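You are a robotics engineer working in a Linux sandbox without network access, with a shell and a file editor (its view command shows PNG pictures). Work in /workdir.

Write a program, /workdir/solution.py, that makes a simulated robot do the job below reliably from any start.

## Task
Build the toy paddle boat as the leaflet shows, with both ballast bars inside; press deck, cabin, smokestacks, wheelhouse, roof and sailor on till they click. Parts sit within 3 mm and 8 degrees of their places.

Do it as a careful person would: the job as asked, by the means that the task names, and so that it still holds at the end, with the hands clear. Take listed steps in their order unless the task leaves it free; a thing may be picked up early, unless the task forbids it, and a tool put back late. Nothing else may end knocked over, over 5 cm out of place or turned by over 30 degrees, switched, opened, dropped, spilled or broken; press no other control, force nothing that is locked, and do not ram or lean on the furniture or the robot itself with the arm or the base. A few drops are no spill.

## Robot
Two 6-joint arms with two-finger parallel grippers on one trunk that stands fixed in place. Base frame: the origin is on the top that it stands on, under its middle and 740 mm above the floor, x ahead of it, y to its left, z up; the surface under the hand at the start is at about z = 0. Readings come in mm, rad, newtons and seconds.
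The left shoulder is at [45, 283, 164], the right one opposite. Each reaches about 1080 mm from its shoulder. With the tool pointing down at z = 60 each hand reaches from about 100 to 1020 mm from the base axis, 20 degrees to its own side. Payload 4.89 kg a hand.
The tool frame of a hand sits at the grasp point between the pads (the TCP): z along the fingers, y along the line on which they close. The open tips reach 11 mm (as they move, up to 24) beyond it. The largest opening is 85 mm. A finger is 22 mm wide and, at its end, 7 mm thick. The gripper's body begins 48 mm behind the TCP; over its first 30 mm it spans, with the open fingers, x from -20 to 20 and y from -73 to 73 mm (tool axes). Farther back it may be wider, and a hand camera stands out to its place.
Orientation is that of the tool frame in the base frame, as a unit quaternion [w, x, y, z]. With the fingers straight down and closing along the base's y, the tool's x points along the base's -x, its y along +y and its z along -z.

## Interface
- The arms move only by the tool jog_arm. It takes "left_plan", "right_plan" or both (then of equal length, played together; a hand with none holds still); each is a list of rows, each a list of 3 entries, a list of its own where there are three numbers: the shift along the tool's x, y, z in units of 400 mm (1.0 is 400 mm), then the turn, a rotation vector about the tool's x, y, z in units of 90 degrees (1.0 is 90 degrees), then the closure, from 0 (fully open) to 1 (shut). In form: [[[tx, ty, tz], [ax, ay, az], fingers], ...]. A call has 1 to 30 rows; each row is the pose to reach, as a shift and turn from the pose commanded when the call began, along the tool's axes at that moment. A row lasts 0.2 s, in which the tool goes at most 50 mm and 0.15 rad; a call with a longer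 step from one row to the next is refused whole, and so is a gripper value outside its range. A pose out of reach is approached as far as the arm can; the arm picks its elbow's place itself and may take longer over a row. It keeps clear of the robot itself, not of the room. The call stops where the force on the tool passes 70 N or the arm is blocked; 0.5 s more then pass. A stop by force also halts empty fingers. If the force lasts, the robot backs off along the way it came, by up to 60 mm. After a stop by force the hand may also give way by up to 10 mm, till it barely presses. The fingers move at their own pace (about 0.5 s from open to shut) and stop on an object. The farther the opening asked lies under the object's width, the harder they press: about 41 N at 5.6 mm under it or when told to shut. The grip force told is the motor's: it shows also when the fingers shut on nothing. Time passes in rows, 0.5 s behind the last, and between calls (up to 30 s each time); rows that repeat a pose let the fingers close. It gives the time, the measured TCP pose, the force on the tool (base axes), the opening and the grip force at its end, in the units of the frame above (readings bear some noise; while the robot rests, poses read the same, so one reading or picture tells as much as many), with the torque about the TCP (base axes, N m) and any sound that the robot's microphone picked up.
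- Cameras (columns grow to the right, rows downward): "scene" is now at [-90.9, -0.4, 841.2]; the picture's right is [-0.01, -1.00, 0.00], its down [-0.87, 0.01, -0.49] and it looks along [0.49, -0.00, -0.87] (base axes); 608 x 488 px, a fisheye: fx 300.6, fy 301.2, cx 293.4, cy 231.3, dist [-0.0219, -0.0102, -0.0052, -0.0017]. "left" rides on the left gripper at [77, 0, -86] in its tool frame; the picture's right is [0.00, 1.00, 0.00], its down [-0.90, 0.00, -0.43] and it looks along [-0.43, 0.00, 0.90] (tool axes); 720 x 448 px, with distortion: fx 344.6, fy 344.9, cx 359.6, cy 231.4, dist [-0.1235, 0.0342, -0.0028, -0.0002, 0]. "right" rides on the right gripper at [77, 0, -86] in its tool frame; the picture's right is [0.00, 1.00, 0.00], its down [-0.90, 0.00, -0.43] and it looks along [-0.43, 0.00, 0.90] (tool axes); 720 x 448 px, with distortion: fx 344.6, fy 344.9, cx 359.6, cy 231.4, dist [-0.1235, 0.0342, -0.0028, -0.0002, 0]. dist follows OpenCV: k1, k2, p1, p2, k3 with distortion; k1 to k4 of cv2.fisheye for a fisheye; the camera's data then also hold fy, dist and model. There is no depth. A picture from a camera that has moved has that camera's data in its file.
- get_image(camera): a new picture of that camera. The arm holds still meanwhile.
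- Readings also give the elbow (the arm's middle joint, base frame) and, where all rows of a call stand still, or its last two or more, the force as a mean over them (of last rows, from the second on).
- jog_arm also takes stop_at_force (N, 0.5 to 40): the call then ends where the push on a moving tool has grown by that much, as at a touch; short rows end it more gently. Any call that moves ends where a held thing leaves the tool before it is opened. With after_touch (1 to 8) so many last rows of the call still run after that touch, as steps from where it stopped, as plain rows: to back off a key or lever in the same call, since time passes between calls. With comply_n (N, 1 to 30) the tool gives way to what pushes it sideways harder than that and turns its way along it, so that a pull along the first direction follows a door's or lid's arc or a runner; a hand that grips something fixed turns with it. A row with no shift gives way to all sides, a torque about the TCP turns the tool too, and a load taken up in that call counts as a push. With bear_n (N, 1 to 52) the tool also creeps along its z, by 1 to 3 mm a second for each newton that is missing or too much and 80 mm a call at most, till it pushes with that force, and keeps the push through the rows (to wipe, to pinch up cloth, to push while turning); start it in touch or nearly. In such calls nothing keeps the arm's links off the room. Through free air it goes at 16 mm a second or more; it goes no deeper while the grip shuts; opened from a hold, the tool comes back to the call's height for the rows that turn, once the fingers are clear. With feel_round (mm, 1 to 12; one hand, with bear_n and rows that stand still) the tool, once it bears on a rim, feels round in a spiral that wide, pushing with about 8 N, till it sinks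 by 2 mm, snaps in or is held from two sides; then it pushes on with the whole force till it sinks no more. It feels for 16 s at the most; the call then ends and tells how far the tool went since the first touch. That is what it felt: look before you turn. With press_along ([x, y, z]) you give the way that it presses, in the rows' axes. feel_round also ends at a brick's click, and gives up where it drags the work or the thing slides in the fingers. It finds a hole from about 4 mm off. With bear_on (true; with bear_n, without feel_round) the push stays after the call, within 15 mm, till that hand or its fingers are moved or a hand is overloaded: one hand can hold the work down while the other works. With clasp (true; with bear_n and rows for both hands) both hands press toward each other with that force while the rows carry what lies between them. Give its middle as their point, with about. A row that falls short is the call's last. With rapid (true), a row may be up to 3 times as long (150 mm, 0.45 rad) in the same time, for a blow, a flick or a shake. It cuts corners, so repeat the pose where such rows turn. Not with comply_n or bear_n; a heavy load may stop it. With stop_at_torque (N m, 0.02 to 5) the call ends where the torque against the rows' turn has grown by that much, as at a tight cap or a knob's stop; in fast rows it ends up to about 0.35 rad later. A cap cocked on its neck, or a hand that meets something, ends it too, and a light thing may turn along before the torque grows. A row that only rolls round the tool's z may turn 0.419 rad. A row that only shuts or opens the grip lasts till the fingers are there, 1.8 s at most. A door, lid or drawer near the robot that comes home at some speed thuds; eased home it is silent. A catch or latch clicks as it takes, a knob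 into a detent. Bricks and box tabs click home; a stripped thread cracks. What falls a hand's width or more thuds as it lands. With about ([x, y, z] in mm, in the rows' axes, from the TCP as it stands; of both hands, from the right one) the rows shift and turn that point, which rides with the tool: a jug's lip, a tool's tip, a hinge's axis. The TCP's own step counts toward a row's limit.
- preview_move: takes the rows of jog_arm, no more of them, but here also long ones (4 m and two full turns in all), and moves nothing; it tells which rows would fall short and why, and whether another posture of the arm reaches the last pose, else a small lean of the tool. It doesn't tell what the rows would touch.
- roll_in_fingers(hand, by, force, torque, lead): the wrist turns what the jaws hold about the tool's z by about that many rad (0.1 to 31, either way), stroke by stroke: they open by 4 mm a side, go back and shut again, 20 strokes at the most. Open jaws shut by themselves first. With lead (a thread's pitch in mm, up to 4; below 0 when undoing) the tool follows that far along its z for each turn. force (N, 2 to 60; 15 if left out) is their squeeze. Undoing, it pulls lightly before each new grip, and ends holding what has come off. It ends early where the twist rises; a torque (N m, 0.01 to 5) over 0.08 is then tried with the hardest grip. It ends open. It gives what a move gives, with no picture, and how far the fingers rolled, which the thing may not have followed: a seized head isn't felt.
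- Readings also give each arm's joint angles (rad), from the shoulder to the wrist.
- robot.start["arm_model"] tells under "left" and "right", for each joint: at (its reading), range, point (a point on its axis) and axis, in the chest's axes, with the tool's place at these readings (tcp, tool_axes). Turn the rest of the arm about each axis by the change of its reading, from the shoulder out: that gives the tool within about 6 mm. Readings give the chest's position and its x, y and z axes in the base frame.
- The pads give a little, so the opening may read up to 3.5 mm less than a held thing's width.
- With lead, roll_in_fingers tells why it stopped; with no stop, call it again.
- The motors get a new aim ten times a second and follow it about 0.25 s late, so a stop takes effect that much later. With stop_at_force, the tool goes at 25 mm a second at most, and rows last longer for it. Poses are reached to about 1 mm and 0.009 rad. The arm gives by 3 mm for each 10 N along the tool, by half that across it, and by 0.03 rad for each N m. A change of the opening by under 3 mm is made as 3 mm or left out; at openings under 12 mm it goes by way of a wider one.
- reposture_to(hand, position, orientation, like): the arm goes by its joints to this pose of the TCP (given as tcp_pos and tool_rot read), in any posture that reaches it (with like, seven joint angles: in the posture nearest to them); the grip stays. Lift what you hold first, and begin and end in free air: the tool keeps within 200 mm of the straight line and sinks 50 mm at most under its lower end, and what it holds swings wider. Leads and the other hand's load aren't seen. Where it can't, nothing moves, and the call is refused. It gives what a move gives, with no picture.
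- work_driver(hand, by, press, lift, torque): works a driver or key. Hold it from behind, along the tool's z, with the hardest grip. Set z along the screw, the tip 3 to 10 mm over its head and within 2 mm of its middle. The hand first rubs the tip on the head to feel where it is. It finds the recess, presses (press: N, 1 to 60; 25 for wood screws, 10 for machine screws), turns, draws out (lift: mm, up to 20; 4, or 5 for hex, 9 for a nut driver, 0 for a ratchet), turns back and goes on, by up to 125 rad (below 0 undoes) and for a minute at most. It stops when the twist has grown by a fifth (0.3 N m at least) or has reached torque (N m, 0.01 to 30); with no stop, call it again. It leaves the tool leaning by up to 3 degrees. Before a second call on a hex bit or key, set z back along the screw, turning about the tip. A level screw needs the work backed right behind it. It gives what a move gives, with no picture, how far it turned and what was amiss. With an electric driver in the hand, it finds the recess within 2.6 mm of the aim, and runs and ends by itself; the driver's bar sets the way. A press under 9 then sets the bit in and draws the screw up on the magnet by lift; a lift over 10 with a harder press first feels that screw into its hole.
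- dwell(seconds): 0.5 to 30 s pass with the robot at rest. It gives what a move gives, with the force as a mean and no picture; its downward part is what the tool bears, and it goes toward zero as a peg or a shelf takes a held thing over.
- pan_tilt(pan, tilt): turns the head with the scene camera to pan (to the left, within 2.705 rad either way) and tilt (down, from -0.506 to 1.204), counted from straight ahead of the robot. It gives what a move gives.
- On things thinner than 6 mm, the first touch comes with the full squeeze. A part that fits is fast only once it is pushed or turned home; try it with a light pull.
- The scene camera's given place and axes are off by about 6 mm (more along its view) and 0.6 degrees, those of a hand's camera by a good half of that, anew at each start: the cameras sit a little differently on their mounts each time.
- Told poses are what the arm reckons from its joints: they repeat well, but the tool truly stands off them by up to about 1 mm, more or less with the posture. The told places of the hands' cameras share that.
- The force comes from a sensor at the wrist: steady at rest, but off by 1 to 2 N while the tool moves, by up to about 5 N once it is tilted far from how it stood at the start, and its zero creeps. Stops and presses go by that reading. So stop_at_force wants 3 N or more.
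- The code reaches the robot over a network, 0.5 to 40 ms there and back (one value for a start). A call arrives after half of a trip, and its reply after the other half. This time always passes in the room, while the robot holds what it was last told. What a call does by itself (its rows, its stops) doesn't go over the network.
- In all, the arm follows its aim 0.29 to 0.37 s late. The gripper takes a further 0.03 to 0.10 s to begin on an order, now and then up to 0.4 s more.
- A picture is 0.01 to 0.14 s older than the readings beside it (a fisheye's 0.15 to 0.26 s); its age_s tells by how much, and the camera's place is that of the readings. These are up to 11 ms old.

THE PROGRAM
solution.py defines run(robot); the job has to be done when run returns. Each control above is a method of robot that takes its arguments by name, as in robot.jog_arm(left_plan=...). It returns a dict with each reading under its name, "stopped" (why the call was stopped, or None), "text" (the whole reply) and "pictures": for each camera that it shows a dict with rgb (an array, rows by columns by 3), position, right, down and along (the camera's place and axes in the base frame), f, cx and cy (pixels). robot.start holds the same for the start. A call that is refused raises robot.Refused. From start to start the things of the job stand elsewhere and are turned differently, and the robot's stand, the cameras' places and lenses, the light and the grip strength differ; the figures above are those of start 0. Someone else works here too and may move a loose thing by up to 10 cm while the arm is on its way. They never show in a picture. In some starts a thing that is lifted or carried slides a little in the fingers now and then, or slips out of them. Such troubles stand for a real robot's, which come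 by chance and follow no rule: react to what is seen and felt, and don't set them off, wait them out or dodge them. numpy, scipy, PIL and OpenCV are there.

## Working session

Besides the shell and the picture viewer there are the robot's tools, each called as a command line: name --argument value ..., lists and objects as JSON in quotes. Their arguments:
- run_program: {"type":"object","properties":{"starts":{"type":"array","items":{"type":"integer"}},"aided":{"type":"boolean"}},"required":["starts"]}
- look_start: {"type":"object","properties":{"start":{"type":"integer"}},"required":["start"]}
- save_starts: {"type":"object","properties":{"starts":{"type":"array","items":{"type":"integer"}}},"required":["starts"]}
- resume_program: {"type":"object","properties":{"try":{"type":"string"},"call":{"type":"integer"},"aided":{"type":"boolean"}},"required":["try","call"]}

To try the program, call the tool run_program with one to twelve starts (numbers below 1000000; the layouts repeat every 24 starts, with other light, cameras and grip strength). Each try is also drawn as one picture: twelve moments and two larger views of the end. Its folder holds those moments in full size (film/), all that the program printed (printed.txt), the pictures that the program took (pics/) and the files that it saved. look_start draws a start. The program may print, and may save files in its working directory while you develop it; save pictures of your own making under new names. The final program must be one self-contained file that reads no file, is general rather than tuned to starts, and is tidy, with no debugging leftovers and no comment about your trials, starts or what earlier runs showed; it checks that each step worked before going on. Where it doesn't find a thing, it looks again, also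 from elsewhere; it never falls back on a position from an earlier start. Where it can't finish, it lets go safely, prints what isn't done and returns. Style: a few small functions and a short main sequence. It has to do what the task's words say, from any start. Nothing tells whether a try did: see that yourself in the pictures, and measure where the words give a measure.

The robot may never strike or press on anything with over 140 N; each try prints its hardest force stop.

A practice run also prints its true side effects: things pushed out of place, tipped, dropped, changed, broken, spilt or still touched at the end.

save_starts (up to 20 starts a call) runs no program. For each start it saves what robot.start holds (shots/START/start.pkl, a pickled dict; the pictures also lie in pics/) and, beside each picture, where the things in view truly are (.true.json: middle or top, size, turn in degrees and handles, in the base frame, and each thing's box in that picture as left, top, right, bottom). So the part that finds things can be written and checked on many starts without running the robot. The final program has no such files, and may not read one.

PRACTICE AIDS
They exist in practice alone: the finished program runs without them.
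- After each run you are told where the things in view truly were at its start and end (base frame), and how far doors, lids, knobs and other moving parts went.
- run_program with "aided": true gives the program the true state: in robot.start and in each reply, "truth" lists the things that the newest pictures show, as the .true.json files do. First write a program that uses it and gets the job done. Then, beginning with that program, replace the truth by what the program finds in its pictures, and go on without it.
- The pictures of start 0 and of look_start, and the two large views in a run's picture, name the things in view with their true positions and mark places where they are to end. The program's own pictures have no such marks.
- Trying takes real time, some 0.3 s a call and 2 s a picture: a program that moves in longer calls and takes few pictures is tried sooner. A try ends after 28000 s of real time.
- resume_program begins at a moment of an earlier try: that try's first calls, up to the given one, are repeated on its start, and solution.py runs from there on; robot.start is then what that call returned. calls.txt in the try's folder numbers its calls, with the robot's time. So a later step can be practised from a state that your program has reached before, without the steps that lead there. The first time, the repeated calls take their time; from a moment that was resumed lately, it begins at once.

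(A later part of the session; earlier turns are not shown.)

```bash
cd /workdir; cat dev/parts.py; cat dev/arm.py
```

```text
from geo import *

# ---------------------------------------------------------------- the toy, its board and the leaflet
# The boat's x runs to the bow. A part's z runs up from its foot, or along the bar and the wheel's axle.

BOARD_TOP = 9.0
LYING = turn(X, 90)


def boat_outline(inset=0.0):
    half = np.array([(91.8, 3), (85, 10.2), (67, 24.4), (42, 35.4), (12, 39.9), (-84, 39.9), (-89.8, 34)])
    outline = np.vstack([half, half[::-1] * [1, -1]])
    ahead = unit(np.roll(outline, -1, 0) - outline) @ [[0, 1], [-1, 0]]
    behind = np.roll(ahead, 1, 0)
    return outline + inset * (ahead + behind) / (1 + (ahead * behind).sum(1))[:, None]


def pocket(x):
    outer, inner = rectangle(23.4, 10.4, x), rectangle(21.2, 8.2, x)
    return loft("red", (outer, 4), (outer, 6.8), (inner, 6.8), (inner, 4.1))


def fork(y):
    profiles = ([(-134.4, 12.6), (-125.4, 12.6), (-125.4, 28.7), (-128.2, 31.7), (-134.4, 31.7)],
                [(-125.4, 12.6), (-118, 12.6), (-118, 21), (-125.4, 21)],
                [(-118, 12.6), (-89.8, 12.6), (-89.8, 31.7), (-115.2, 31.7), (-118, 28.7)])
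    return [prism("red", profile, y - 2.9, y + 2.9, at=LYING) for profile in profiles]


def stud(colour, radius, foot, top, x, y=0.0):
    return lathe(colour, (radius, foot), (radius, top - 1), (radius - 1, top), x=x, y=y)


HULL = Shape(loft("red", (boat_outline(), 0), (boat_outline(), 31.6), (boat_outline(2.7), 31.6), (boat_outline(2.7), 4)),
             pocket(-50), pocket(10), *fork(25.5), *fork(-25.5))
BAR = Shape(prism("steel", rectangle(7, 7), -20, 20))
WHEEL = Shape(lathe("yellow", (3, -31), (3, -20), (18.8, -20), (18.8, -17), (3, -17),
                    (3, 17), (18.8, 17), (18.8, 20), (3, 20), (3, 31)))
DECK = Shape(prism("yellow", boat_outline(3.3), 0, 5.1), prism("yellow", boat_outline(), 5.1, 8.7),
             prism("yellow", rectangle(27.7, 14.6, -26), 8.7, 21.1),
             stud("yellow", 3.85, 8.7, 15.7, -77), stud("yellow", 4.8, 8.7, 21.6, 30),
             lathe("yellow", (7.8, 8.7), (7.8, 24.9), (5.8, 24.9), (4.3, 23.4), (4.3, 9), x=60))
CABIN = Shape(prism("white", rectangle(37, 23, radius=3), 0, 27.7), prism("white", rectangle(8.6, 8.6, 19), 27.7, 35),
              stud("white", 4.3, 27.7, 35.7, -22, 11.5), stud("white", 4.3, 27.7, 35.7, -22, -11.5))
STACK = Shape(lathe("red", (5, 8), (5.8, 0), (7.9, 0), (7.9, 31, "black"), (7.9, 39.8)))
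WHEELHOUSE = Shape(prism("blue", rectangle(16.9, 16.9, radius=3), 0, 24.7), prism("blue", rectangle(6.6, 6.6), 24.7, 30.4))
ROOF = Shape(prism("green", rectangle(20, 20, radius=5), 0, 9.4))
RING = Shape(lathe("orange", (7.3, 0), (12.8, 0), (14.6, 1.8), (14.6, 7.2), (12.8, 9), (7.3, 9), (5.8, 7.5), (5.8, 1.5), (7.3, 0.01)))
SAILOR = Shape(lathe("blue", (8.3, 0), (8.3, 18.9), (4.3, 22, "wood"), (6.5, 24.2), (6.5, 31.9, "white"),
                     (7.7, 32), (7.7, 36), (6.2, 37)))
MAST = Shape(lathe("white", (4, 0), (4, 50.9, "green"), (7.4, 51), (7.4, 63), (4.5, 66)))

BOARD_SIZE = np.array([335.0, 140.0])
BOARD = Shape(prism("board", rectangle(*BOARD_SIZE, radius=10), -BOARD_TOP, 0),
              *[prism("wood", rectangle(10, 4, x, y), 0, 5) for x in (-25, 41) for y in (-5, 85)],
              *[prism("wood", rectangle(3, 23, x, -60), 0, 4) for x in (-254, -286)],
              prism("white", rectangle(49.5, 6.8, -272.5, -127.2), 0, 0.3),
              lathe("wood", (11, 0), (11, 16), (5, 16), (5, 1), x=45, y=-85))
HULL_ON_BOARD = shift(43.3, 40)
LEAFLET = Shape(prism("white", rectangle(210, 152, y=152), -1, 1, at=shift(y=-96) @ turn(X, 59.65)),
                prism("white", rectangle(210, 96.5), 0, 3))


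def floor(board, points, overhang=0):
    """The height of the board or the table under points."""
    return BOARD_TOP * (abs(apply(inv(board.pose), points)[..., :2]) < BOARD_SIZE + overhang).all(-1)


class Thing:
    def __init__(self, name, shape, pose=None):
        self.name, self.shape, self.pose = name, shape, pose

    def centre(self):
        return apply(self.pose, self.shape.centre)


class Part(Thing):
    """A loose part.

    seats:   its possible places in the hull's frame
    order:   how many turns about its z leave it looking the same; `reversible` if it may be turned end over end
    pinches: (frame on the line between the finger tips, closing along the frame's y; width) for each way to hold it
    entry:   how far above its seat it first meets the boat when it is off the mark
    button:  where to press it, if it clicks
    """

    def __init__(self, name, shape, seats, order, pinches, entry, button=None, reversible=False, lying=False):
        super().__init__(name, shape)
        self.seats, self.order, self.pinches, self.entry, self.button = seats, order, pinches, entry, button
        flips = [np.eye(4)] + [pose(shape.centre) @ turn(Y, 180) @ pose(-shape.centre)] * reversible
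        self.likenesses = np.array([flip @ turn(Z, 360 * k / order) for flip in flips for k in range(order)])
        self.reversible, self.seat = reversible, None
        self.rests = []
        for rest in [LYING] * lying + [turn(axis, degrees) for axis in (X, Y) for degrees in (0, 90, -90, 180)]:
            if all((self.likenesses[:, :3, :3] @ known[2, :3] @ rest[2, :3]).max() < 0.9 for known in self.rests):
                self.rests.append(pose(-apply(rest, shape.beacon[1]) * (1, 1, 0) - apply(rest, shape.corners).min(0) * Z) @ rest)


ROUND = 24


def kit():
    """The parts in the leaflet's order."""
    pockets = [shift(x, 0, 11) @ turn(Y, 90) for x in (-50, 10)]
    funnels = [shift(-48, y, 64) for y in (11.5, -11.5)]
    return [
        *[Part("ballast bar", BAR, pockets, 4, [(shift(z=z), 14) for z in (0, 8)], 3, reversible=True, lying=True) for _ in pockets],
        Part("paddle wheel", WHEEL, [shift(-121.7, 0, 24) @ LYING], ROUND, [(LYING @ shift(z=12), 40)], 10, reversible=True, lying=True),
        Part("deck", DECK, [shift(z=27)], 1, [(shift(x, 0, 13), 29.5) for x in (-12, -30)], 5, button=(-8, 0, 21)),
        Part("cabin", CABIN, [shift(-26, 0, 36)], 1, [(shift(z=13), 46), (shift(z=13) @ turn(Z, 90), 74)], 12, button=(0, 0, 28)),
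        *[Part("smokestack", STACK, funnels, ROUND, [(shift(z=z), 16) for z in (22, 28)], 8, button=(0, 0, 40), lying=True) for _ in funnels],
        Part("wheelhouse", WHEELHOUSE, [shift(-7, 0, 64)], 4, [(shift(z=12), 34)], 7, button=(0, 0, 31)),
        Part("roof", ROOF, [shift(-7, 0, 89)], 4, [(shift(z=4), 40)], 6, button=(0, 0, 10)),
        Part("life ring", RING, [shift(30, 0, 36)], ROUND, [(shift(z=3.5), 29)], 12, reversible=True),
        Part("sailor", SAILOR, [shift(-77, 0, 36)], ROUND, [(shift(z=z), 16.5) for z in (10, 15)], 7, button=(0, 0, 37), lying=True),
        Part("mast", MAST, [shift(60, 0, 36)], ROUND, [(shift(z=54), 15), (shift(z=38), 8)], 16)]
from geo import *

# ---------------------------------------------------------------- the arms

UPPER_ARM, FOREARM, WRIST, HAND, SIDESTEP = 425.0, 392.0, 100.0, 242.0, 134.0
FULL_OPENING = 85.0
DOWN = pose(rotation=np.diag([-1.0, 1.0, -1.0]))


def tip_depth(opening):
    """How far the finger tips reach beyond the TCP."""
    return np.sqrt(57.0 ** 2 - (opening / 2 - 5) ** 2) - 32.4


def gripper_boxes(opening, closed_to=None):
    """Boxes (low corner, high corner) round the hand, swept between two openings."""
    inner = opening if closed_to is None else closed_to
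    near, far, tip, back = inner / 2, opening / 2, tip_depth(inner), tip_depth(opening)
    finger = np.array([[(-11, near, back - 38), (11, far + 7, tip)],
                       [(-8, near, back - 42), (8, far + 13, tip - 6)],
                       [(-15, near, back - 62), (15, far + 34, tip - 41)],
                       [(-20, near / 2 + 6, -70), (20, far + 14, tip - 56)],
                       [(-15, 40, -98), (15, 66 + opening / 9, tip - 58 - (85 - opening) / 4)]])
    mirrored = finger.copy()
    mirrored[:, :, 1] = -finger[:, ::-1, 1]
    body = [[(-20, -42, -100), (20, 42, -47)], [(-39, -39, -200), (39, 39, -97)],
            [(-57, -23, -124), (-29, 23, -79)], [(38, -23, -128), (103, 23, -79)]]
    return np.concatenate([finger, mirrored, body])


def box_distance(points, boxes):
    gaps = np.maximum(boxes[:, 0] - points[:, None], points[:, None] - boxes[:, 1])
    return (norm(np.maximum(gaps, 0)) + np.minimum(gaps.max(2), 0)).min(1)


def beads(start, end, count):
    return [start + (end - start) * f for f in np.linspace(0, 1, count)]


class Kinematics:
    """One six-joint arm in its elbow-up posture. All methods take rows of joint angles or poses."""

    RADII = np.repeat([63.0, 61, 54, 57, 41, 42, 42, 40, 30, 26, 22], [3, 4, 11, 4, 11, 5, 4, 5, 2, 4, 2])
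    ROOT, MIDDLE, TOOL = slice(0, 18), slice(18, 33), slice(38, None)

    def __init__(self, side, base, limits):
        self.side, self.base, self.limits = side, np.array(base, float), np.array(limits)

    def frames(self, q):
        q = np.atleast_2d(q).T[:, :, None]
        forward = np.cos(q[0]) * X - self.side * np.sin(q[0]) * Y
        inward = -self.side * np.cross(Z, forward)
        elbow = self.base + UPPER_ARM * (np.sin(q[1]) * forward + np.cos(q[1]) * Z)
        wrist = elbow + FOREARM * (np.sin(q[1] + q[2]) * forward + np.cos(q[1] + q[2]) * Z)
        link = np.cos(q[1] + q[2] - q[3]) * forward - np.sin(q[1] + q[2] - q[3]) * Z
        z = np.cos(q[4]) * inward + self.side * np.sin(q[4]) * np.cross(link, inward)
        x = -np.cos(q[5]) * link + self.side * np.sin(q[5]) * np.cross(z, link)
        tool = np.tile(np.eye(4), (len(z), 1, 1))
        tool[:, :3] = np.stack([x, np.cross(z, x), z, wrist + SIDESTEP * inward + WRIST * link + HAND * z], 2)
        return inward, elbow, wrist, link, tool

    def tool(self, q):
        return self.frames(q)[-1]

    def joints(self, tools, roll=None):
        """Joint angles for tool poses, or for their places and z axes with the wrist at `roll`; NaN if out of reach."""
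        tools = np.reshape(tools, (-1, 4, 4))
        x, z = tools[:, :3, 0], tools[:, :3, 2]
        centre = tools[:, :3, 3] - HAND * z - self.base
        with np.errstate(invalid="ignore"):
            bearing = np.arctan2(centre[:, 1], centre[:, 0]) + self.side * np.arcsin(SIDESTEP / norm(centre[:, :2]))
            forward = np.cos(bearing)[:, None] * X + np.sin(bearing)[:, None] * Y
            across = np.cross(Z, forward)
            link = unit(np.cross(z, across))
            out, up = ((centre - WRIST * link) * forward).sum(1), (centre - WRIST * link)[:, 2]
            elbow = np.arccos((out ** 2 + up ** 2 - UPPER_ARM ** 2 - FOREARM ** 2) / (2 * UPPER_ARM * FOREARM))
            lean = np.arctan2(out, up) - np.arctan2(FOREARM * np.sin(elbow), UPPER_ARM + FOREARM * np.cos(elbow))
            pitch = lean + elbow + np.arctan2(link[:, 2], (link * forward).sum(1))
            swing = np.arccos(np.clip(-self.side * (z * across).sum(1), -1, 1))
            if roll is None:
                roll = np.arctan2(self.side * (x * np.cross(z, link)).sum(1), -(x * link).sum(1))
            q = np.c_[-self.side * bearing, lean, elbow, pitch, swing, roll + 0 * swing]
            q[~(self.room(q) > 0)] = np.nan
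        return q

    def room(self, q):
        """Distance (rad) to the nearest joint limit or straightened joint."""
        spare = np.minimum(q - self.limits[:, 0], self.limits[:, 1] - q).min(-1) - 0.03
        return np.minimum(spare, np.minimum(q[..., 2] - 0.2, 1.2 - abs(q[..., 4] - np.pi / 2)))

    def spheres(self, q):
        """Centres of the spheres (see RADII) that cover the arm down to the knuckles."""
        inward, elbow, wrist, link, tool = self.frames(q)
        base, (x, y, z, tcp) = self.base + 0 * elbow, tool[:, :3].transpose(2, 0, 1)
        centre = tcp - HAND * z
        chain = (beads(base - 100 * Z, base + 20 * Z, 3) + beads(base + 38 * inward, base + 158 * inward, 4)
                 + beads(base + 138 * inward, elbow + 138 * inward, 11) + beads(elbow + 20 * inward, elbow + 150 * inward, 4)
                 + beads(elbow + 7 * inward, wrist + 7 * inward, 11) + beads(wrist - 13 * inward, wrist + 127 * inward, 5)
                 + beads(centre - 120 * link, centre, 4) + beads(centre - 22 * z, tcp - 100 * z, 5)
                 + [tcp - 100 * z + 82 * x, tcp - 100 * z - 40 * x]
                 + [tcp - d * z + s * y for d in (75, 45) for s in (-50, 50)] + beads(tcp - 60 * z, tcp - 25 * z, 2))
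        return np.stack(chain, 1)

    def self_gap(self, spheres):
        def gap(a, b):
            apart = norm(spheres[:, a, None] - spheres[:, None, b])
            return (apart - self.RADII[a, None] - self.RADII[b]).min((1, 2))
        return np.minimum(gap(self.ROOT, slice(33, None)), gap(self.MIDDLE, self.TOOL))


def leaflet_gap(leaflet, points):
    """Distance to the leaning sheet, the props behind it and its base plate."""
    x, y, z = np.moveaxis(apply(inv(leaflet), points), -1, 0)
    ahead, up = -0.863 * (y + 96) + 0.505 * z, 0.505 * (y + 96) + 0.863 * z
    sheet = [abs(x) - 210, abs(ahead) - 2, up - 306]
    props = [abs(x) - 150, ahead, 0.97 * (y - 97) + 0.24 * z]
    plate = [abs(x) - 210, abs(y) - 97, z - 3]
    return np.min([norm(np.maximum(np.stack(faces, -1), 0)) for faces in (sheet, props, plate)], 0)


POLE = np.array(beads(np.array([0.0, 0, 30]), np.array([0.0, 0, 100]), 3) + beads(np.array([0.0, 0, 130]), np.array([-110.0, 0, 850]), 19))
POLE_RADII = np.repeat([70.0, 40.0, 80.0], [3, 18, 1])
```

```bash
cd /workdir; cat dev/vision.py; cat dev/finder.py
```

```text
from parts import *
from arm import *

# ---------------------------------------------------------------- pictures

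BOARD_COLOUR = np.array([112.0, 126.0, 123.0])
HUES = {"red": (0, 13), "yellow": (53, 11), "orange": (26, 10), "green": (128, 28), "blue": (222, 20), "wood": (28, 14)}


def ramp(values, low, high):
    return np.clip((values - low) / (high - low), 0, 1)


class View:
    def __init__(self, picture, mount=np.eye(4), hand=np.empty((0, 3, 3))):
        left, _, right = np.linalg.svd(np.array([picture["right"], picture["down"], picture["along"]]).T)
        self.told, self.hand = pose(picture["position"], left @ right), hand
        self.pose = self.told @ mount
        self.focal, self.middle = np.array([picture["f"], picture["fy"]]), np.array([picture["cx"], picture["cy"]])
        self.lens, self.fisheye = picture["dist"], picture["model"] == "fisheye"
        self.image = cv2.GaussianBlur(np.float32(picture["rgb"]), (0, 0), 0.6)
        self.tint(BOARD_COLOUR)

    def project(self, points):
        local = apply(inv(self.pose), points)
        flat = local[..., :2] / np.maximum(local[..., 2:], 1)
        square = (flat ** 2).sum(-1, keepdims=True) + 1e-12
        if self.fisheye:
            theta = np.arctan(np.sqrt(square))
            flat = flat / np.sqrt(square) * theta * np.polyval([*self.lens[::-1], 1], theta ** 2)
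        else:
            k1, k2, p1, p2, k3 = self.lens
            radial = np.polyval([k3, k2, k1, 1], np.minimum(square, 2.5))
            flat = flat * (radial + 2 * (flat @ [p2, p1])[..., None]) + square * [p2, p1]
        return flat * self.focal + self.middle

    def inside(self, pixels):
        return ((pixels > 4) & (pixels < np.array(self.image.shape[1::-1]) - 5)).all(-1)

    def unobstructed(self, pixels):
        """In the picture and clear of the open fingers."""
        across, down = np.moveaxis((pixels - self.middle) / self.focal, -1, 0)
        return self.inside(pixels) & (self.fisheye | (down < 0.1) | ((abs(across) < 0.26) & (down < 0.49)))

    def balance(self, board):
        """Take the board's colour for the measure of light and colour cast."""
        pixels = self.project(apply(board.pose, grid(*BOARD_SIZE, 10)))
        seen = sample(self.image, pixels[self.unobstructed(pixels)])
        seen = seen[np.ptp(seen, axis=1) < 0.3 * seen.max(1)]
        if len(seen) > 10:
            self.tint(np.median(seen, 0))

    def tint(self, board_colour):
        """Rate how much each pixel looks like each of COLOURS."""
        gain = BOARD_COLOUR / board_colour
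        balanced = np.where(self.image.min(2, keepdims=True) > 245, gain.mean(), gain) * self.image
        hue, saturation, value = cv2.split(cv2.cvtColor(np.float32(balanced), cv2.COLOR_RGB2HSV))
        rates = {name: ramp(abs((hue - centre + 180) % 360 - 180), width + 6, width)
                 * ramp(saturation, 0.15, 0.35) * ramp(value, 15, 35) for name, (centre, width) in HUES.items()}
        rates["orange"] *= ramp(saturation, 0.36, 0.6) / 2 + ramp(value, 70, 130) / 2
        rates["board"] = ramp(balanced @ [-0.5, 1, -0.5] / (balanced.sum(2) + 1), 0.006, 0.018)
        grey = ramp(saturation, 0.33, 0.18)
        rates["white"] = grey * np.maximum(ramp(value, 145, 185), (1 - rates["board"]) * ramp(value, 80, 120))
        rates["black"] = ramp(value, 90, 60)
        rates["steel"] = grey * np.maximum(1 - rates["board"], 0.3 + 0.7 * ramp(value, 145, 170))
        self.rates = np.stack([rates[name] for name in COLOURS]).astype(np.float32)

    def rate(self, colours, pixels):
        whole = np.clip(np.rint(pixels), 0, np.array(self.image.shape[1::-1]) - 1).astype(int)
        return self.rates[colours, whole[..., 1], whole[..., 0]]


def grid(half_x, half_y, spacing):
    x, y = np.meshgrid(np.arange(-half_x, half_x + 0.1, spacing), np.arange(-half_y, half_y + 0.1, spacing))
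    return np.stack([x, y, 0 * x], -1)


def sample(image, pixels):
    flat = np.resize(np.float32(pixels), (np.size(pixels) // 2048 + 1, 1024, 2))
    values = cv2.remap(image, flat, None, cv2.INTER_CUBIC, borderMode=cv2.BORDER_REPLICATE)
    return values.reshape(-1, 3)[:np.size(pixels) // 2].reshape(*np.shape(pixels)[:-1], 3)


def contrast(difference):
    """The size of a colour difference, in which a mere change of brightness counts half."""
    return norm(difference - 0.5 * difference.mean(-1, keepdims=True))


# ---------------------------------------------------------------- fitting shapes to pictures

def hidden(eye, points, triangles):
    a, b, c = np.float32(triangles - eye).transpose(1, 0, 2)
    normals = np.cross(b - a, c - a)
    depth = (normals * a).sum(1)
    a, b, c, normals, depth = (values[depth < 0] for values in (a, b, c, normals, depth))
    rays = np.float32(points - eye - 0.8 * unit(points - eye))
    within = (rays @ np.cross(a, b).T < 0) & (rays @ np.cross(b, c).T < 0) & (rays @ np.cross(c, a).T < 0)
    return (within & (rays @ normals.T < depth)).any(1)


def in_sight(view, thing, points, scenery):
    """Which of a thing's points neither the hand, the thing itself nor the scenery hides."""
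    eye = view.pose[:3, 3]
    triangles = [view.hand, apply(thing.pose, thing.shape.triangles)]
    for other in scenery:
        if other is not thing and other.pose is not None:
            cones = sum(np.degrees(np.arcsin(min(1, t.shape.radius / norm(t.centre() - eye)))) for t in (thing, other))
            if angle(thing.centre() - eye, other.centre() - eye) < cones:
                triangles.append(apply(other.pose, other.shape.triangles))
    return view.inside(view.project(points)) & ~hidden(eye, points, np.vstack(triangles))


def trace(view, thing, scenery, reach):
    """Match a thing's visible edges to the picture's, up to `reach` pixels away.

    Gives the edge points, how far each lies from its match (px), how that changes with the point's place,
    how strong the match is and whether the point is on the outline.
    """
    shape = thing.shape
    facing = ((apply(inv(thing.pose), view.pose[:3, 3]) - shape.edges[:, :1]) * shape.sides).sum(2) > 0
    outline = (facing[:, 0] != facing[:, 1]) | (facing.all(1) & shape.painted)
    index = np.flatnonzero((outline | (facing.all(1) & shape.creased))[shape.edge_of])
    index = index[in_sight(view, thing, apply(thing.pose, shape.edge_points[index]), scenery)]
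    points, ends = apply(thing.pose, shape.edge_points[index]), apply(thing.pose, shape.edges[shape.edge_of[index]])
    pixels = view.project(points)
    gradient = (view.project(points[:, None] + 0.01 * np.eye(3)) - pixels[:, None]) / 0.01
    along = unit(np.einsum("ni,nij->nj", ends[:, 1] - ends[:, 0], gradient))
    across = along @ [[0, 1], [-1, 0]]
    steps = np.arange(-reach - 1, reach + 1.01, 0.25)
    profile = sum(sample(view.image, (pixels + k * along)[:, None] + steps[:, None] * across[:, None]) for k in (-1, 0, 1)) / 3
    slope = contrast(profile[:, 4:] - profile[:, :-4])
    before, peak, after, steps = slope[:, :-2], slope[:, 1:-1], slope[:, 2:], steps[3:-3]
    height = peak * ((peak >= after) & (peak > before))
    best = np.arange(len(index)), np.argmax(height * np.exp(-0.5 * (steps / reach) ** 2), 1)
    misses = steps[best[1]] + np.clip((before - after)[best] / (8 * (before - 2 * peak + after)[best] - 1e-6), -0.125, 0.125)
    return points, misses, np.einsum("nij,nj->ni", gradient, across), ramp(height[best], 3, 18), outline[shape.edge_of[index]]


def fit(things, views, scenery, spread, reaches=(5, 4, 3, 2, 1.5, 1.5), frame=None):
    """Move things as one till their edges match the views; `spread` (mm, rad) is what to expect in `frame`."""
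    frame = pose(things[0].centre()) if frame is None else frame
    relative = [inv(frame) @ thing.pose for thing in things]
    stiffness, correction = 1 / np.square(spread), np.zeros(6)
    for reach in reaches:
        normal, pull, moved = np.diag(stiffness), -stiffness * correction, frame @ twist(correction)
        for view in views:
            points, misses, gradients, strength, outline = map(np.concatenate, zip(*(
                trace(view, thing, scenery, reach) for thing in things)))
            weights = strength * np.where(outline, 1, 0.5) / (1 + (misses / (0.3 * reach)) ** 2)
            weights *= min(1, 60 / (weights.sum() + 1)) / 0.35 ** 2
            rows = np.c_[gradients @ frame[:3, :3], np.cross(points - moved[:3, 3], gradients) @ frame[:3, :3]]
            normal += rows.T @ (rows * weights[:, None])
            pull += rows.T @ (weights * misses)
        correction += np.linalg.solve(normal, pull)
        for thing, offset in zip(things, relative):
            thing.pose = frame @ twist(correction) @ offset


def evidence(thing, views, scenery):
    """The shares of a thing's visible edges and surface that the views bear out, and how much of it they show."""
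    edges, paint, shown = [np.zeros(2)], [np.zeros(2)], 0
    points, normals, colours = thing.shape.skin
    points, normals = apply(thing.pose, points), normals @ thing.pose[:3, :3].T
    for view in views:
        _, misses, _, strength, outline = trace(view, thing, scenery, 2)
        weights = np.where(outline, 1, 0.5)
        edges.append([weights @ (strength * ramp(abs(misses), 1.6, 0.6)), weights.sum()])
        front = (unit(view.pose[:3, 3] - points) * normals).sum(1) > 0.25
        seen = np.flatnonzero(front)[in_sight(view, thing, points[front], scenery)]
        paint.append([view.rate(colours[seen], view.project(points[seen])).sum(), len(seen)])
        shown = max(shown, len(seen) / max(1, front.sum()))
    return *(good / max(count, 10) for good, count in (np.sum(edges, 0), np.sum(paint, 0))), shown


def likeness(shape, poses, views, blur):
    """A quick rating of many poses by the contrast across the outline, taken `blur` mm to each side."""
    points, sides = shape.edge_points, shape.sides[shape.edge_of]
    total, count = np.zeros(len(poses)), np.zeros(len(poses))
    for view in views:
        eyes = np.einsum("pji,pj->pi", poses[:, :3, :3], view.pose[:3, 3] - poses[:, :3, 3])
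        facing = np.tensordot(eyes, sides, (1, 2)) > (sides * points[:, None]).sum(2)
        which, index = np.nonzero(facing[..., 0] != facing[..., 1])
        edges = shape.edges[shape.edge_of[index]]
        outward = unit(np.cross(edges[:, 1] - edges[:, 0], points[index] - eyes[which]))
        outward *= blur * np.sign((outward * sides[index].sum(1)).sum(1))[:, None]
        inner, outer = (view.project(np.einsum("nij,nj->ni", poses[which, :3, :3], points[index] + way) + poses[which, :3, 3])
                        for way in (-outward, outward))
        colours = shape.colours[shape.edge_of[index], facing[which, index, 1].astype(int)]
        step = ramp(contrast(sample(view.image, inner) - sample(view.image, outer)), 4, 40)
        rating = view.rate(colours, inner) * (0.2 + step) - 0.2 * view.rate(colours, outer)
        seen = view.unobstructed(outer)
        total += np.bincount(which, rating * seen, len(poses))
        count += np.bincount(which, 0.1 + 0.9 * seen, len(poses))
    return total / np.maximum(count, 1)
from vision import *

# ---------------------------------------------------------------- finding things

ON_THE_LEVEL = (20, 20, 0.01, 1e-4, 1e-4, 0.2)
ANY_WAY = (8, 8, 4, 0.15, 0.15, 0.3)


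def poses_round(frame, half_size, spacing, yaws, rest=np.eye(4)):
    spots = np.array([frame @ pose(spot) for spot in grid(*half_size, spacing).reshape(-1, 3)])
    return (spots[:, None] @ np.array([turn(Z, yaw) @ rest for yaw in yaws])).reshape(-1, 4, 4)


def best_of(thing, poses, views, blur):
    ratings = likeness(thing.shape, poses, views, blur)
    thing.pose = poses[ratings.argmax()]
    return ratings.max()


def claimed(view, things, colour):
    """The pixels in which other things already account for a colour."""
    mask = np.zeros(view.image.shape[:2], np.uint8)
    alike = [COLOURS.index(c) for c in ("white", "black", "steel")] if colour >= COLOURS.index("white") else [colour]
    for thing in things:
        triangles = apply(thing.pose, thing.shape.triangles[np.isin(thing.shape.paints, alike) | (thing.shape is LEAFLET)])
        for corners in view.project(triangles[(apply(inv(view.pose), triangles)[..., 2] > 20).all(1)]):
            cv2.fillConvexPoly(mask, np.int32(np.rint(corners)), 1)
    return cv2.dilate(mask, np.ones((5, 5)))


def seeds(shape, views, spots, others, count):
    """The spots of a grid round which the views show most of a shape's telling colour."""
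    colour, total, seen = shape.beacon[0], 0, 0
    for view in views:
        pixels = view.project(spots)
        clear = view.unobstructed(pixels) & (cv2.remap(claimed(view, others, colour), np.float32(pixels), None, cv2.INTER_NEAREST) == 0)
        total, seen = total + view.rate(colour, pixels) * clear, seen + clear
    rates, blur = np.float32(total / np.maximum(seen, 1)), 0.25 * shape.radius / norm(spots[0, 1, :2] - spots[0, 0, :2])
    rates = cv2.GaussianBlur(rates, (0, 0), blur)
    rates -= cv2.morphologyEx(rates, cv2.MORPH_OPEN, np.ones((int(10 * blur),) * 2))
    peaks = np.flatnonzero((rates >= cv2.dilate(rates, np.ones((7, 7)))) & (rates > 0.1))
    chosen = []
    for spot in spots.reshape(-1, 3)[peaks[np.argsort(-rates.flat[peaks])]]:
        if len(chosen) < count and all(norm(spot - known) > shape.radius for known in chosen):
            chosen.append(spot)
    return chosen


def quality(part, views, scenery):
    edges, paint, shown = evidence(part, views, scenery)
    return edges * min(1, 0.2 + paint) * min(1, shown / 0.3)


def showing(part, views):
    return [view for view in views if view.unobstructed(view.project(part.centre()))]


def guesses(part, views, area, board, others, rests):
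    """Likely poses of a part that lies over a grid of floor spots, the likeliest first."""
    found, size = [], part.shape.radius
    for rest in rests:
        height = apply(rest, part.shape.beacon[1])[2]
        spots = area + (floor(board, area) + 1.2 * height)[..., None] * Z
        for spot in seeds(part.shape, views, spots, others, 10):
            near = [view for view in views if view.unobstructed(view.project(spot))]
            spot = spot - 1.2 * height * Z
            period = 360 / part.order if abs(rest[2, 2]) > 0.9 else 180 if part.reversible else 360
            for start in np.arange(0, period, 180):
                best_of(part, poses_round(pose(spot), (size / 5,) * 2, size / 5, start + np.arange(0, min(period, 180), 15), rest), near, 1.5 + size / 15)
                rough = pose(rotation=part.pose[:3, :3]) @ pose(-part.shape.centre)
                rating = best_of(part, poses_round(pose(part.centre()), (size / 7,) * 2, size / 14, (-8, -4, 0, 4, 8), rough), near, 1.5)
                found.append((rating, part.pose))
    return [where for rating, where in sorted(found, key=first, reverse=True)]


def find(part, views, area, board, scenery, rests):
    """Search the views for a part; gives it the best pose found and tells how good that is."""
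    others = [thing for thing in scenery if thing is not part]
    best = 0, None
    for part.pose in guesses(part, views, area, board, others, rests)[:4]:
        near = showing(part, views)
        fit([part], near, others, ANY_WAY, (6, 5, 4, 3, 2, 2, 1.5))
        q = quality(part, near, others)
        trail.append((round(q, 2), part.pose, evidence(part, near, others)))
        best = max(best, (q, part.pose), key=first)
    rating, part.pose = best
    return rating

trail = []
```

```bash
cd /workdir; cat dev/motion.py; cat dev/cell.py
```

```text
from vision import *

# ---------------------------------------------------------------- moving an arm


class Setback(Exception):
    """A step did not work out."""


def between(start, end, fractions):
    step = untwist(inv(start) @ end)
    return np.array([start @ twist(step * fraction) for fraction in fractions])


class Arm(Kinematics):
    def __init__(self, cell, name, side):
        start = cell.robot.start
        model = start["arm_model"][name]
        super().__init__(side, np.add(model["point"][0], start["chest position"]), np.delete(model["range"], 2, 0))
        self.cell, self.name, self.opening = cell, name, FULL_OPENING
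        self.lens = inv(self.pose()) @ View(start["pictures"][name]).told
        self.mount, self.calibrated = np.eye(4), False
        self.load = self.grip = self.berth = None

    def read(self, key):
        return np.array(self.cell.reading[f"{self.name}_{key}"])

    def pose(self):
        return pose(self.read("tcp_pos"), Rotation.from_quat(np.roll(self.read("tool_rot"), -1)).as_matrix())

    def angles(self):
        return np.delete(self.read("joint angles"), 2)

    def boxes(self):
        """Boxes round the hand and what it holds."""
        if not self.load:
            return gripper_boxes(self.opening)
        corners = apply(self.grip, self.load.shape.corners)
        return np.concatenate([gripper_boxes(self.read("grip_width")), [[corners.min(0), corners.max(0)]]])

    def play(self, tools, **options):
        """Run through the tool poses; tells why the robot stopped, if it did."""
        for first in range(0, len(tools), 30):
            steps = [untwist(inv(self.pose()) @ tool) for tool in tools[first:first + 30]]
            rows = [[list(step[:3] / 400), list(step[3:] * 2 / np.pi), 1 - self.opening / FULL_OPENING] for step in steps]
            try:
                self.cell.reading = self.cell.robot.jog_arm(**{f"{self.name}_plan": rows}, **options)
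            except self.cell.robot.Refused as refusal:
                raise Setback(f"a move was refused: {refusal}") from refusal
            if self.load:
                self.load.pose = self.pose() @ self.grip
            if self.cell.reading["stopped"]:
                break
        return self.cell.reading["stopped"]

    def reach(self, tools):
        stopped = self.play(tools)
        if stopped or norm(self.pose()[:3, 3] - tools[-1][:3, 3]) > 6:
            raise Setback(f"the {self.name} arm fell short: {stopped or 'out of reach'}")

    def line(self, goal, stride):
        step = untwist(inv(self.pose()) @ goal)
        count = int(max(norm(step[:3]) / stride, norm(step[3:]) / 0.1)) + 1
        return between(self.pose(), goal, np.arange(1, count + 1) / count)

    def move(self, goal, stride=20):
        self.reach(self.line(goal, stride))

    def feel(self, goal, stride=2, force=4):
        """Move gently toward the goal; tells whether a touch ended the move."""
        return bool(self.play(self.line(goal, stride), stop_at_force=force))

    def set_fingers(self, opening):
        self.opening = float(np.clip(opening, 0, FULL_OPENING))
        self.play([self.pose()])

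    def fold(self):
        """Raise the forearm, then lean back, which takes the arm away from whatever stands on the table."""
        swivel, lean, *_, roll = self.angles()
        for lean, forearm in ((lean, max(0.9, lean + 0.5)), (-0.55, 0.75)):
            goal = np.array([swivel, lean, forearm - lean, forearm, np.pi / 2, roll])
            self.reach(self.tool(np.linspace(self.angles(), goal, int(abs(goal - self.angles()).max() / 0.05) + 2)[1:]))
        self.berth = self.pose()

    def leg(self, start, end):
        """Joint angles along a straight line between two postures."""
        a, b = self.tool([start, end])
        count = int(max(norm(a[:3, 3] - b[:3, 3]) / 30, abs(end - start).max() / 0.08)) + 1
        while True:
            share = np.linspace(0, 1, count + 1)
            tools = a + (b - a) * share[:, None, None]
            tools[:, :3, 2] = unit(tools[:, :3, 2])
            q = self.joints(tools, roll=start[5] + (end[5] - start[5]) * share)
            if count > 150 or not abs(np.diff(q, axis=0)).sum(1).max() > 0.2 and largest_turn(self.tool(q)) < 0.13:
                return q
            count += count // 3 + 1

    def routes(self, goal):
        """Ways to the goal, the lowest and most direct first, each as the postures at its corners."""
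        start = self.pose()

        def raised(tool, level):
            return self.joints(shift(z=max(0, level - tool[2, 3])) @ tool)[0]

        first, last = self.angles(), self.joints(goal)[0]
        for level in (0, 70, 85, 100, 120, 145, 180, 230, 300, 380):
            yield [first, raised(start, level), raised(goal, level), last]
        for _ in range(150):
            level = self.cell.random.uniform(80, 450)
            middle = (start[:3, 3] + goal[:3, 3]) / 2 + self.cell.random.normal(0, 130, 3)
            via = self.joints(pose([*middle[:2], level]) @ DOWN, roll=(first[5] + last[5]) / 2)[0]
            yield [first, raised(start, min(level, 150)), via, raised(goal, min(level, 150)), last]

    def travel(self, goal):
        """Go to a pose by a way that is clear of everything known."""
        space = Space(self.cell, self, without=[self.load])
        least = min(0, np.nanmin(space.arm_gap(np.array([self.angles(), self.joints(goal)[0]]))) - 2)
        for corners in self.routes(goal):
            if np.isnan(corners).any():
                continue
            legs = [self.leg(a, b) for a, b in zip(corners, corners[1:])]
            if all(len(q) < 150 and (space.arm_gap(q) > least).all() for q in legs) and \
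                    all(space.passable(self.tool(q), self.boxes()) for q in legs[1:-1]):
                for q in legs:
                    if abs(q[-1] - q[0]).max() > 0.006:
                        self.reach(self.tool(q[1:]))
                return self.move(goal) if norm(self.pose()[:3, 3] - goal[:3, 3]) > 2 else None
        raise Setback(f"the {self.name} arm has no clear way")

    def picture(self):
        self.cell.reading = self.cell.robot.dwell(seconds=0.5)
        hand = [prism("black", rectangle(*(high - low)[:2] / 2, *(high + low)[:2] / 2), low[2], high[2], at=self.pose())
                for low, high in gripper_boxes(self.read("grip_width")) + [[-0.5], [0.5]]]
        view = View(self.cell.robot.get_image(camera=self.name)["pictures"][self.name], self.mount, Shape(*hand).triangles)
        view.balance(self.cell.board)
        return view


def largest_turn(tools):
    cosines = (np.einsum("nij,nij->n", tools[1:, :3, :3], tools[:-1, :3, :3]) - 1) / 2
    return np.arccos(np.clip(cosines, -1, 1)).max()


class Space:
    """Clearances of one arm and its hand from all that is known to stand around."""

    def __init__(self, cell, arm, without=()):
        self.cell, self.arm = cell, arm
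        things = [thing for thing in cell.scenery() if thing not in (cell.leaflet, *without)]
        self.points = np.vstack([apply(thing.pose, thing.shape.cloud) for thing in things])
        self.tree = cKDTree(self.points[::4])
        other = next(other for other in cell.arms if other is not arm)
        resting = other.spheres(other.joints(other.berth))[0]
        self.fixed, self.fixed_radii = np.vstack([POLE, resting]), np.r_[POLE_RADII, other.RADII + 15]

    def arm_gap(self, q):
        """Room to spare round the arm in each posture; NaN where there is no posture."""
        gaps, known = np.full(len(q), np.nan), ~np.isnan(q).any(1)
        if known.any():
            spheres, radii, outer = self.arm.spheres(q[known]), self.arm.RADII, slice(22, 44)
            gaps[known] = np.min([
                (leaflet_gap(self.cell.leaflet.pose, spheres) - radii).min(1) - self.cell.leaflet_margin,
                (norm(spheres[:, :, None] - self.fixed) - self.fixed_radii - radii[:, None]).min((1, 2)),
                (self.tree.query(spheres[:, outer], distance_upper_bound=120)[0] - radii[outer]).min(1) - 10,
                (spheres[:, outer, 2] - radii[outer]).min(1) - 25,
                self.arm.self_gap(spheres)], 0)
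        return gaps

    def floor_gap(self, tools, boxes):
        corners = box_corners(boxes) @ tools[:, :3, :3].transpose(0, 2, 1) + tools[:, None, :3, 3]
        return (corners[..., 2] - floor(self.cell.board, corners, overhang=4)).min(1)

    def hand_gap(self, tool, boxes, enough=10):
        """The hand's distance from the things on the table, up to `enough`."""
        local = apply(inv(tool), self.points)
        local = local[((local > boxes[:, 0].min(0) - enough) & (local < boxes[:, 1].max(0) + enough)).all(1)]
        return box_distance(local, boxes).min(initial=enough)

    def passable(self, tools, boxes):
        corners = box_corners(boxes) @ tools[:, :3, :3].transpose(0, 2, 1) + tools[:, None, :3, 3]
        level = 52 if all(part.pose is not None for part in self.cell.parts) else 85
        return (corners[..., 2].min() > level and leaflet_gap(self.cell.leaflet.pose, corners).min() > 8
                and all(self.hand_gap(tool, boxes) >= 10 for tool in tools))

    def strain(self, tools, way=(np.eye(4),)):
        """The cost of each tool pose for the arm, infinite if it can't also be held after each shift of `way`."""
        q = self.arm.joints(tools)
        gaps = np.min([self.arm_gap(self.arm.joints(step @ tools)) for step in way], 0)
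        with np.errstate(invalid="ignore"):
            cost = (10 * ramp(gaps, 30, 0) + 10 * ramp(self.arm.room(q), 0.3, 0) + abs(q - self.arm.angles()).max(1)
                    + self.cell.random.uniform(0, 1e-3 + self.cell.restlessness, len(q)))
            return np.where(gaps > 0, cost, np.inf)


def box_corners(boxes):
    return np.vstack([boxes[:, pick, [0, 1, 2]] for pick in itertools.product((0, 1), repeat=3)])
from motion import *
from finder import *

# ---------------------------------------------------------------- the robot and what it knows

class Cell:
    def __init__(self, robot):
        self.robot, self.reading = robot, robot.start
        self.random, self.restlessness = np.random.default_rng(0), 0
        self.hull, self.board, self.leaflet = Thing("hull", HULL), Thing("board", BOARD), Thing("leaflet", LEAFLET)
        self.parts, self.leaflet_margin = kit(), 40
        self.arms, self.active = [Arm(self, "left", 1), Arm(self, "right", -1)], None

    def scenery(self):
        return [thing for thing in (self.board, self.leaflet, self.hull, *self.parts) if thing.pose is not None]

    def boat(self):
        return [self.hull, *(part for part in self.parts if part.seat is not None)]

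    def use(self, arm):
        """Only one arm is out at a time."""
        if self.active not in (None, arm):
            self.active.travel(self.active.berth)
        self.active = arm
        if not arm.calibrated:
            self.calibrate(arm)

    def switching_cost(self, arm):
        return (8 if self.active not in (None, arm) else 0) + (0 if arm.calibrated else 4)

    def viewpoint(self, arm, points, distance, slant, unlike):
        """The best tool pose for a picture of the points, with its cost."""
        points = points.reshape(-1, 3)
        target, ray = points.mean(0), turn(Y, -14)[:3, 2]
        ranges = distance * np.array([1, 1.3, 1.7])
        leans = [np.eye(4)] + [turn(Z, way) @ turn(Y, lean) @ turn(Z, -way) for lean in (15, 30) for way in range(0, 360, 45)]
        turned = (np.array(leans)[:, None] @ np.array([turn(Z, yaw) @ DOWN for yaw in range(0, 360, 30)])).reshape(-1, 4, 4)
        tools = np.vstack([pose(target) @ turned @ pose(-arm.lens[:3, 3] - far * ray) for far in ranges])
        space = Space(self, arm)
        cameras = tools @ arm.lens
        x, y, z = np.einsum("pji,pnj->ipn", cameras[:, :3, :3], points - cameras[:, None, :3, 3])
        framed = (abs(x) < 1.05 * z) & (y > -0.66 * z) & ((y < 0.09 * z) | ((abs(x) < 0.25 * z) & (y < 0.47 * z)))
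        steepness = np.degrees(np.arccos(-tools[:, 2, :3] @ ray))
        cost = (space.strain(tools) + 60 * (1 - framed.mean(1)) + np.repeat([0, 7, 16], len(turned))
                + 0.3 * abs(steepness - slant) + 10 * (1 + tools[:, 2, 2]))
        for view in unlike:
            cost += 12 * ramp(unit(cameras[:, :2, 3] - target[:2]) @ unit(view.pose[:2, 3] - target[:2]), -0.3, 1)
            cost += 8 * ramp(cameras[:, :3, 0] @ view.pose[:3, 0], -0.3, 1)
        blinds = np.vstack([apply(thing.pose, thing.shape.triangles) for thing in (self.leaflet, *self.boat())])
        best = np.inf, None
        for k in np.argsort(cost):
            if cost[k] >= best[0]:
                break
            if space.passable(tools[k:k + 1], arm.boxes()):
                total = cost[k] + 40 * hidden(cameras[k, :3, 3], points, blinds).mean()
                best = min(best, (total, tools[k]), key=first)
        return best

    def look(self, points, distance, slant=20, unlike=(), arm=None):
        """Take a picture of the points from about this distance and angle, and from another side than `unlike`."""
        options = [(cost + self.switching_cost(each), each, tool) for each in ([arm] if arm else self.arms)
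                   for cost, tool in [self.viewpoint(each, points, distance, slant, unlike)]]
        cost, arm, tool = min(options, key=first)
        if np.isinf(cost):
            raise Setback("no arm can take the picture")
        self.use(arm)
        arm.opening = FULL_OPENING
        arm.travel(tool)
        return arm.picture()

    def orient(self):
        """Find hull, board and leaflet with the scene camera."""
        for pan in (0, 0.5, -0.5):
            self.robot.pan_tilt(pan=pan, tilt=1.05)
            self.reading = self.robot.dwell(seconds=0.5)
            views = [View(self.robot.get_image(camera="scene")["pictures"]["scene"])]
            for spot in seeds(HULL, views, grid(600, 750, 5) + (450, 0, 25), [], 1):
                best_of(self.hull, poses_round(shift(*spot[:2], BOARD_TOP), (18, 18), 9, range(0, 360, 8), shift(5)), views, 6)
                fit([self.hull], views, [], ON_THE_LEVEL, (3, 2, 2, 1.5))
                self.board.pose = self.hull.pose @ inv(HULL_ON_BOARD)
                views[0].balance(self.board)
                fit([self.hull, self.board], views, [self.hull], ON_THE_LEVEL)
                behind = self.board.pose @ shift(0, 310, -BOARD_TOP)
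                best_of(self.leaflet, poses_round(behind, (210, 105), 15, range(-32, 33, 4)), views, 10)
                fit([self.leaflet], views, [], ON_THE_LEVEL)
                if evidence(self.hull, views, [])[1] > 0.75 and evidence(self.leaflet, views, [])[0] > 0.45:
                    return
        raise Setback("the hull or the leaflet is not in sight")

    def carry(self, things, change):
        for thing in things:
            thing.pose = change @ thing.pose

    def calibrate(self, arm):
        """Measure how the hand's camera sits on its mount, from pictures of the hull taken from all round."""
        rough, arm.calibrated = not any(each.calibrated for each in self.arms), True
        views, marks = [], []
        for distance in (300, 220, 220, 220):
            view = self.look(apply(self.hull.pose, grid(110, 40, 20) + (-20, 0, 33)), distance, 20, views, arm)
            before = self.hull.pose
            best_of(self.hull, poses_round(before, (12, 12) if views else (44, 44), 4, (-2, 0, 2)), [view], 3)
            self.carry(self.boat()[1:], self.hull.pose @ inv(before))
            fit(self.boat(), [view], self.scenery(), (10, 10, 4, 0.01, 0.01, 0.05), (6, 5, 4, 3, 2, 2, 1.5, 1.5))
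            log(arm.name, "view", self.hull.pose[:3, 3], np.array(evidence(self.hull, [view], self.scenery())))
            views.append(view)
            marks.append(view.project(apply(self.hull.pose, HULL.corners)))
            arm.mount, level = solve_mount(views, marks, before)
            self.carry(self.boat(), level @ inv(self.hull.pose))
            if rough:
                self.carry([self.board, self.leaflet], level @ inv(before))
            log(arm.name, "calib", untwist(arm.mount) * [1, 1, 1, 1e3, 1e3, 1e3], self.hull.pose[:3, 3], round(heading(self.hull.pose), 2))
        self.leaflet_margin = 18

    def survey(self):
        """Pictures of the board and the table round it."""
        views = [self.look(apply(self.board.pose, grid(140, 180, 30) + (x, -30, 15)), 400, 10) for x in (-270, 0, 270)]
        fit([self.board], views, self.scenery(), ON_THE_LEVEL, (10, 7, 5, 3, 2, 1.5))
        return views


def solve_mount(views, marks, guess):
    """The camera's offset on its mount and the level pose of the hull that put the hull's corners on the marks."""
    def unpack(unknowns):
        return twist(unknowns[:6]), guess @ twist([*unknowns[6:8], 0, 0, 0, unknowns[8]])

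    def errors(unknowns):
        mount, hull = unpack(unknowns)
        for view in views:
            view.pose = view.told @ mount
        misses = [view.project(apply(hull, HULL.corners)) - seen for view, seen in zip(views, marks)]
        return np.r_[np.ravel(misses) / 3, unknowns[:6] / np.repeat([3, 0.007], 3)]

    solution = least_squares(errors, np.zeros(9), x_scale="jac").x
    log("  rms", np.sqrt((errors(solution)[:-6].reshape(len(views), -1) ** 2).mean(1)) * 3)
    return unpack(solution)


def log(*words):
    with open("log.txt", "a") as file:
        print(*words, file=file)
```

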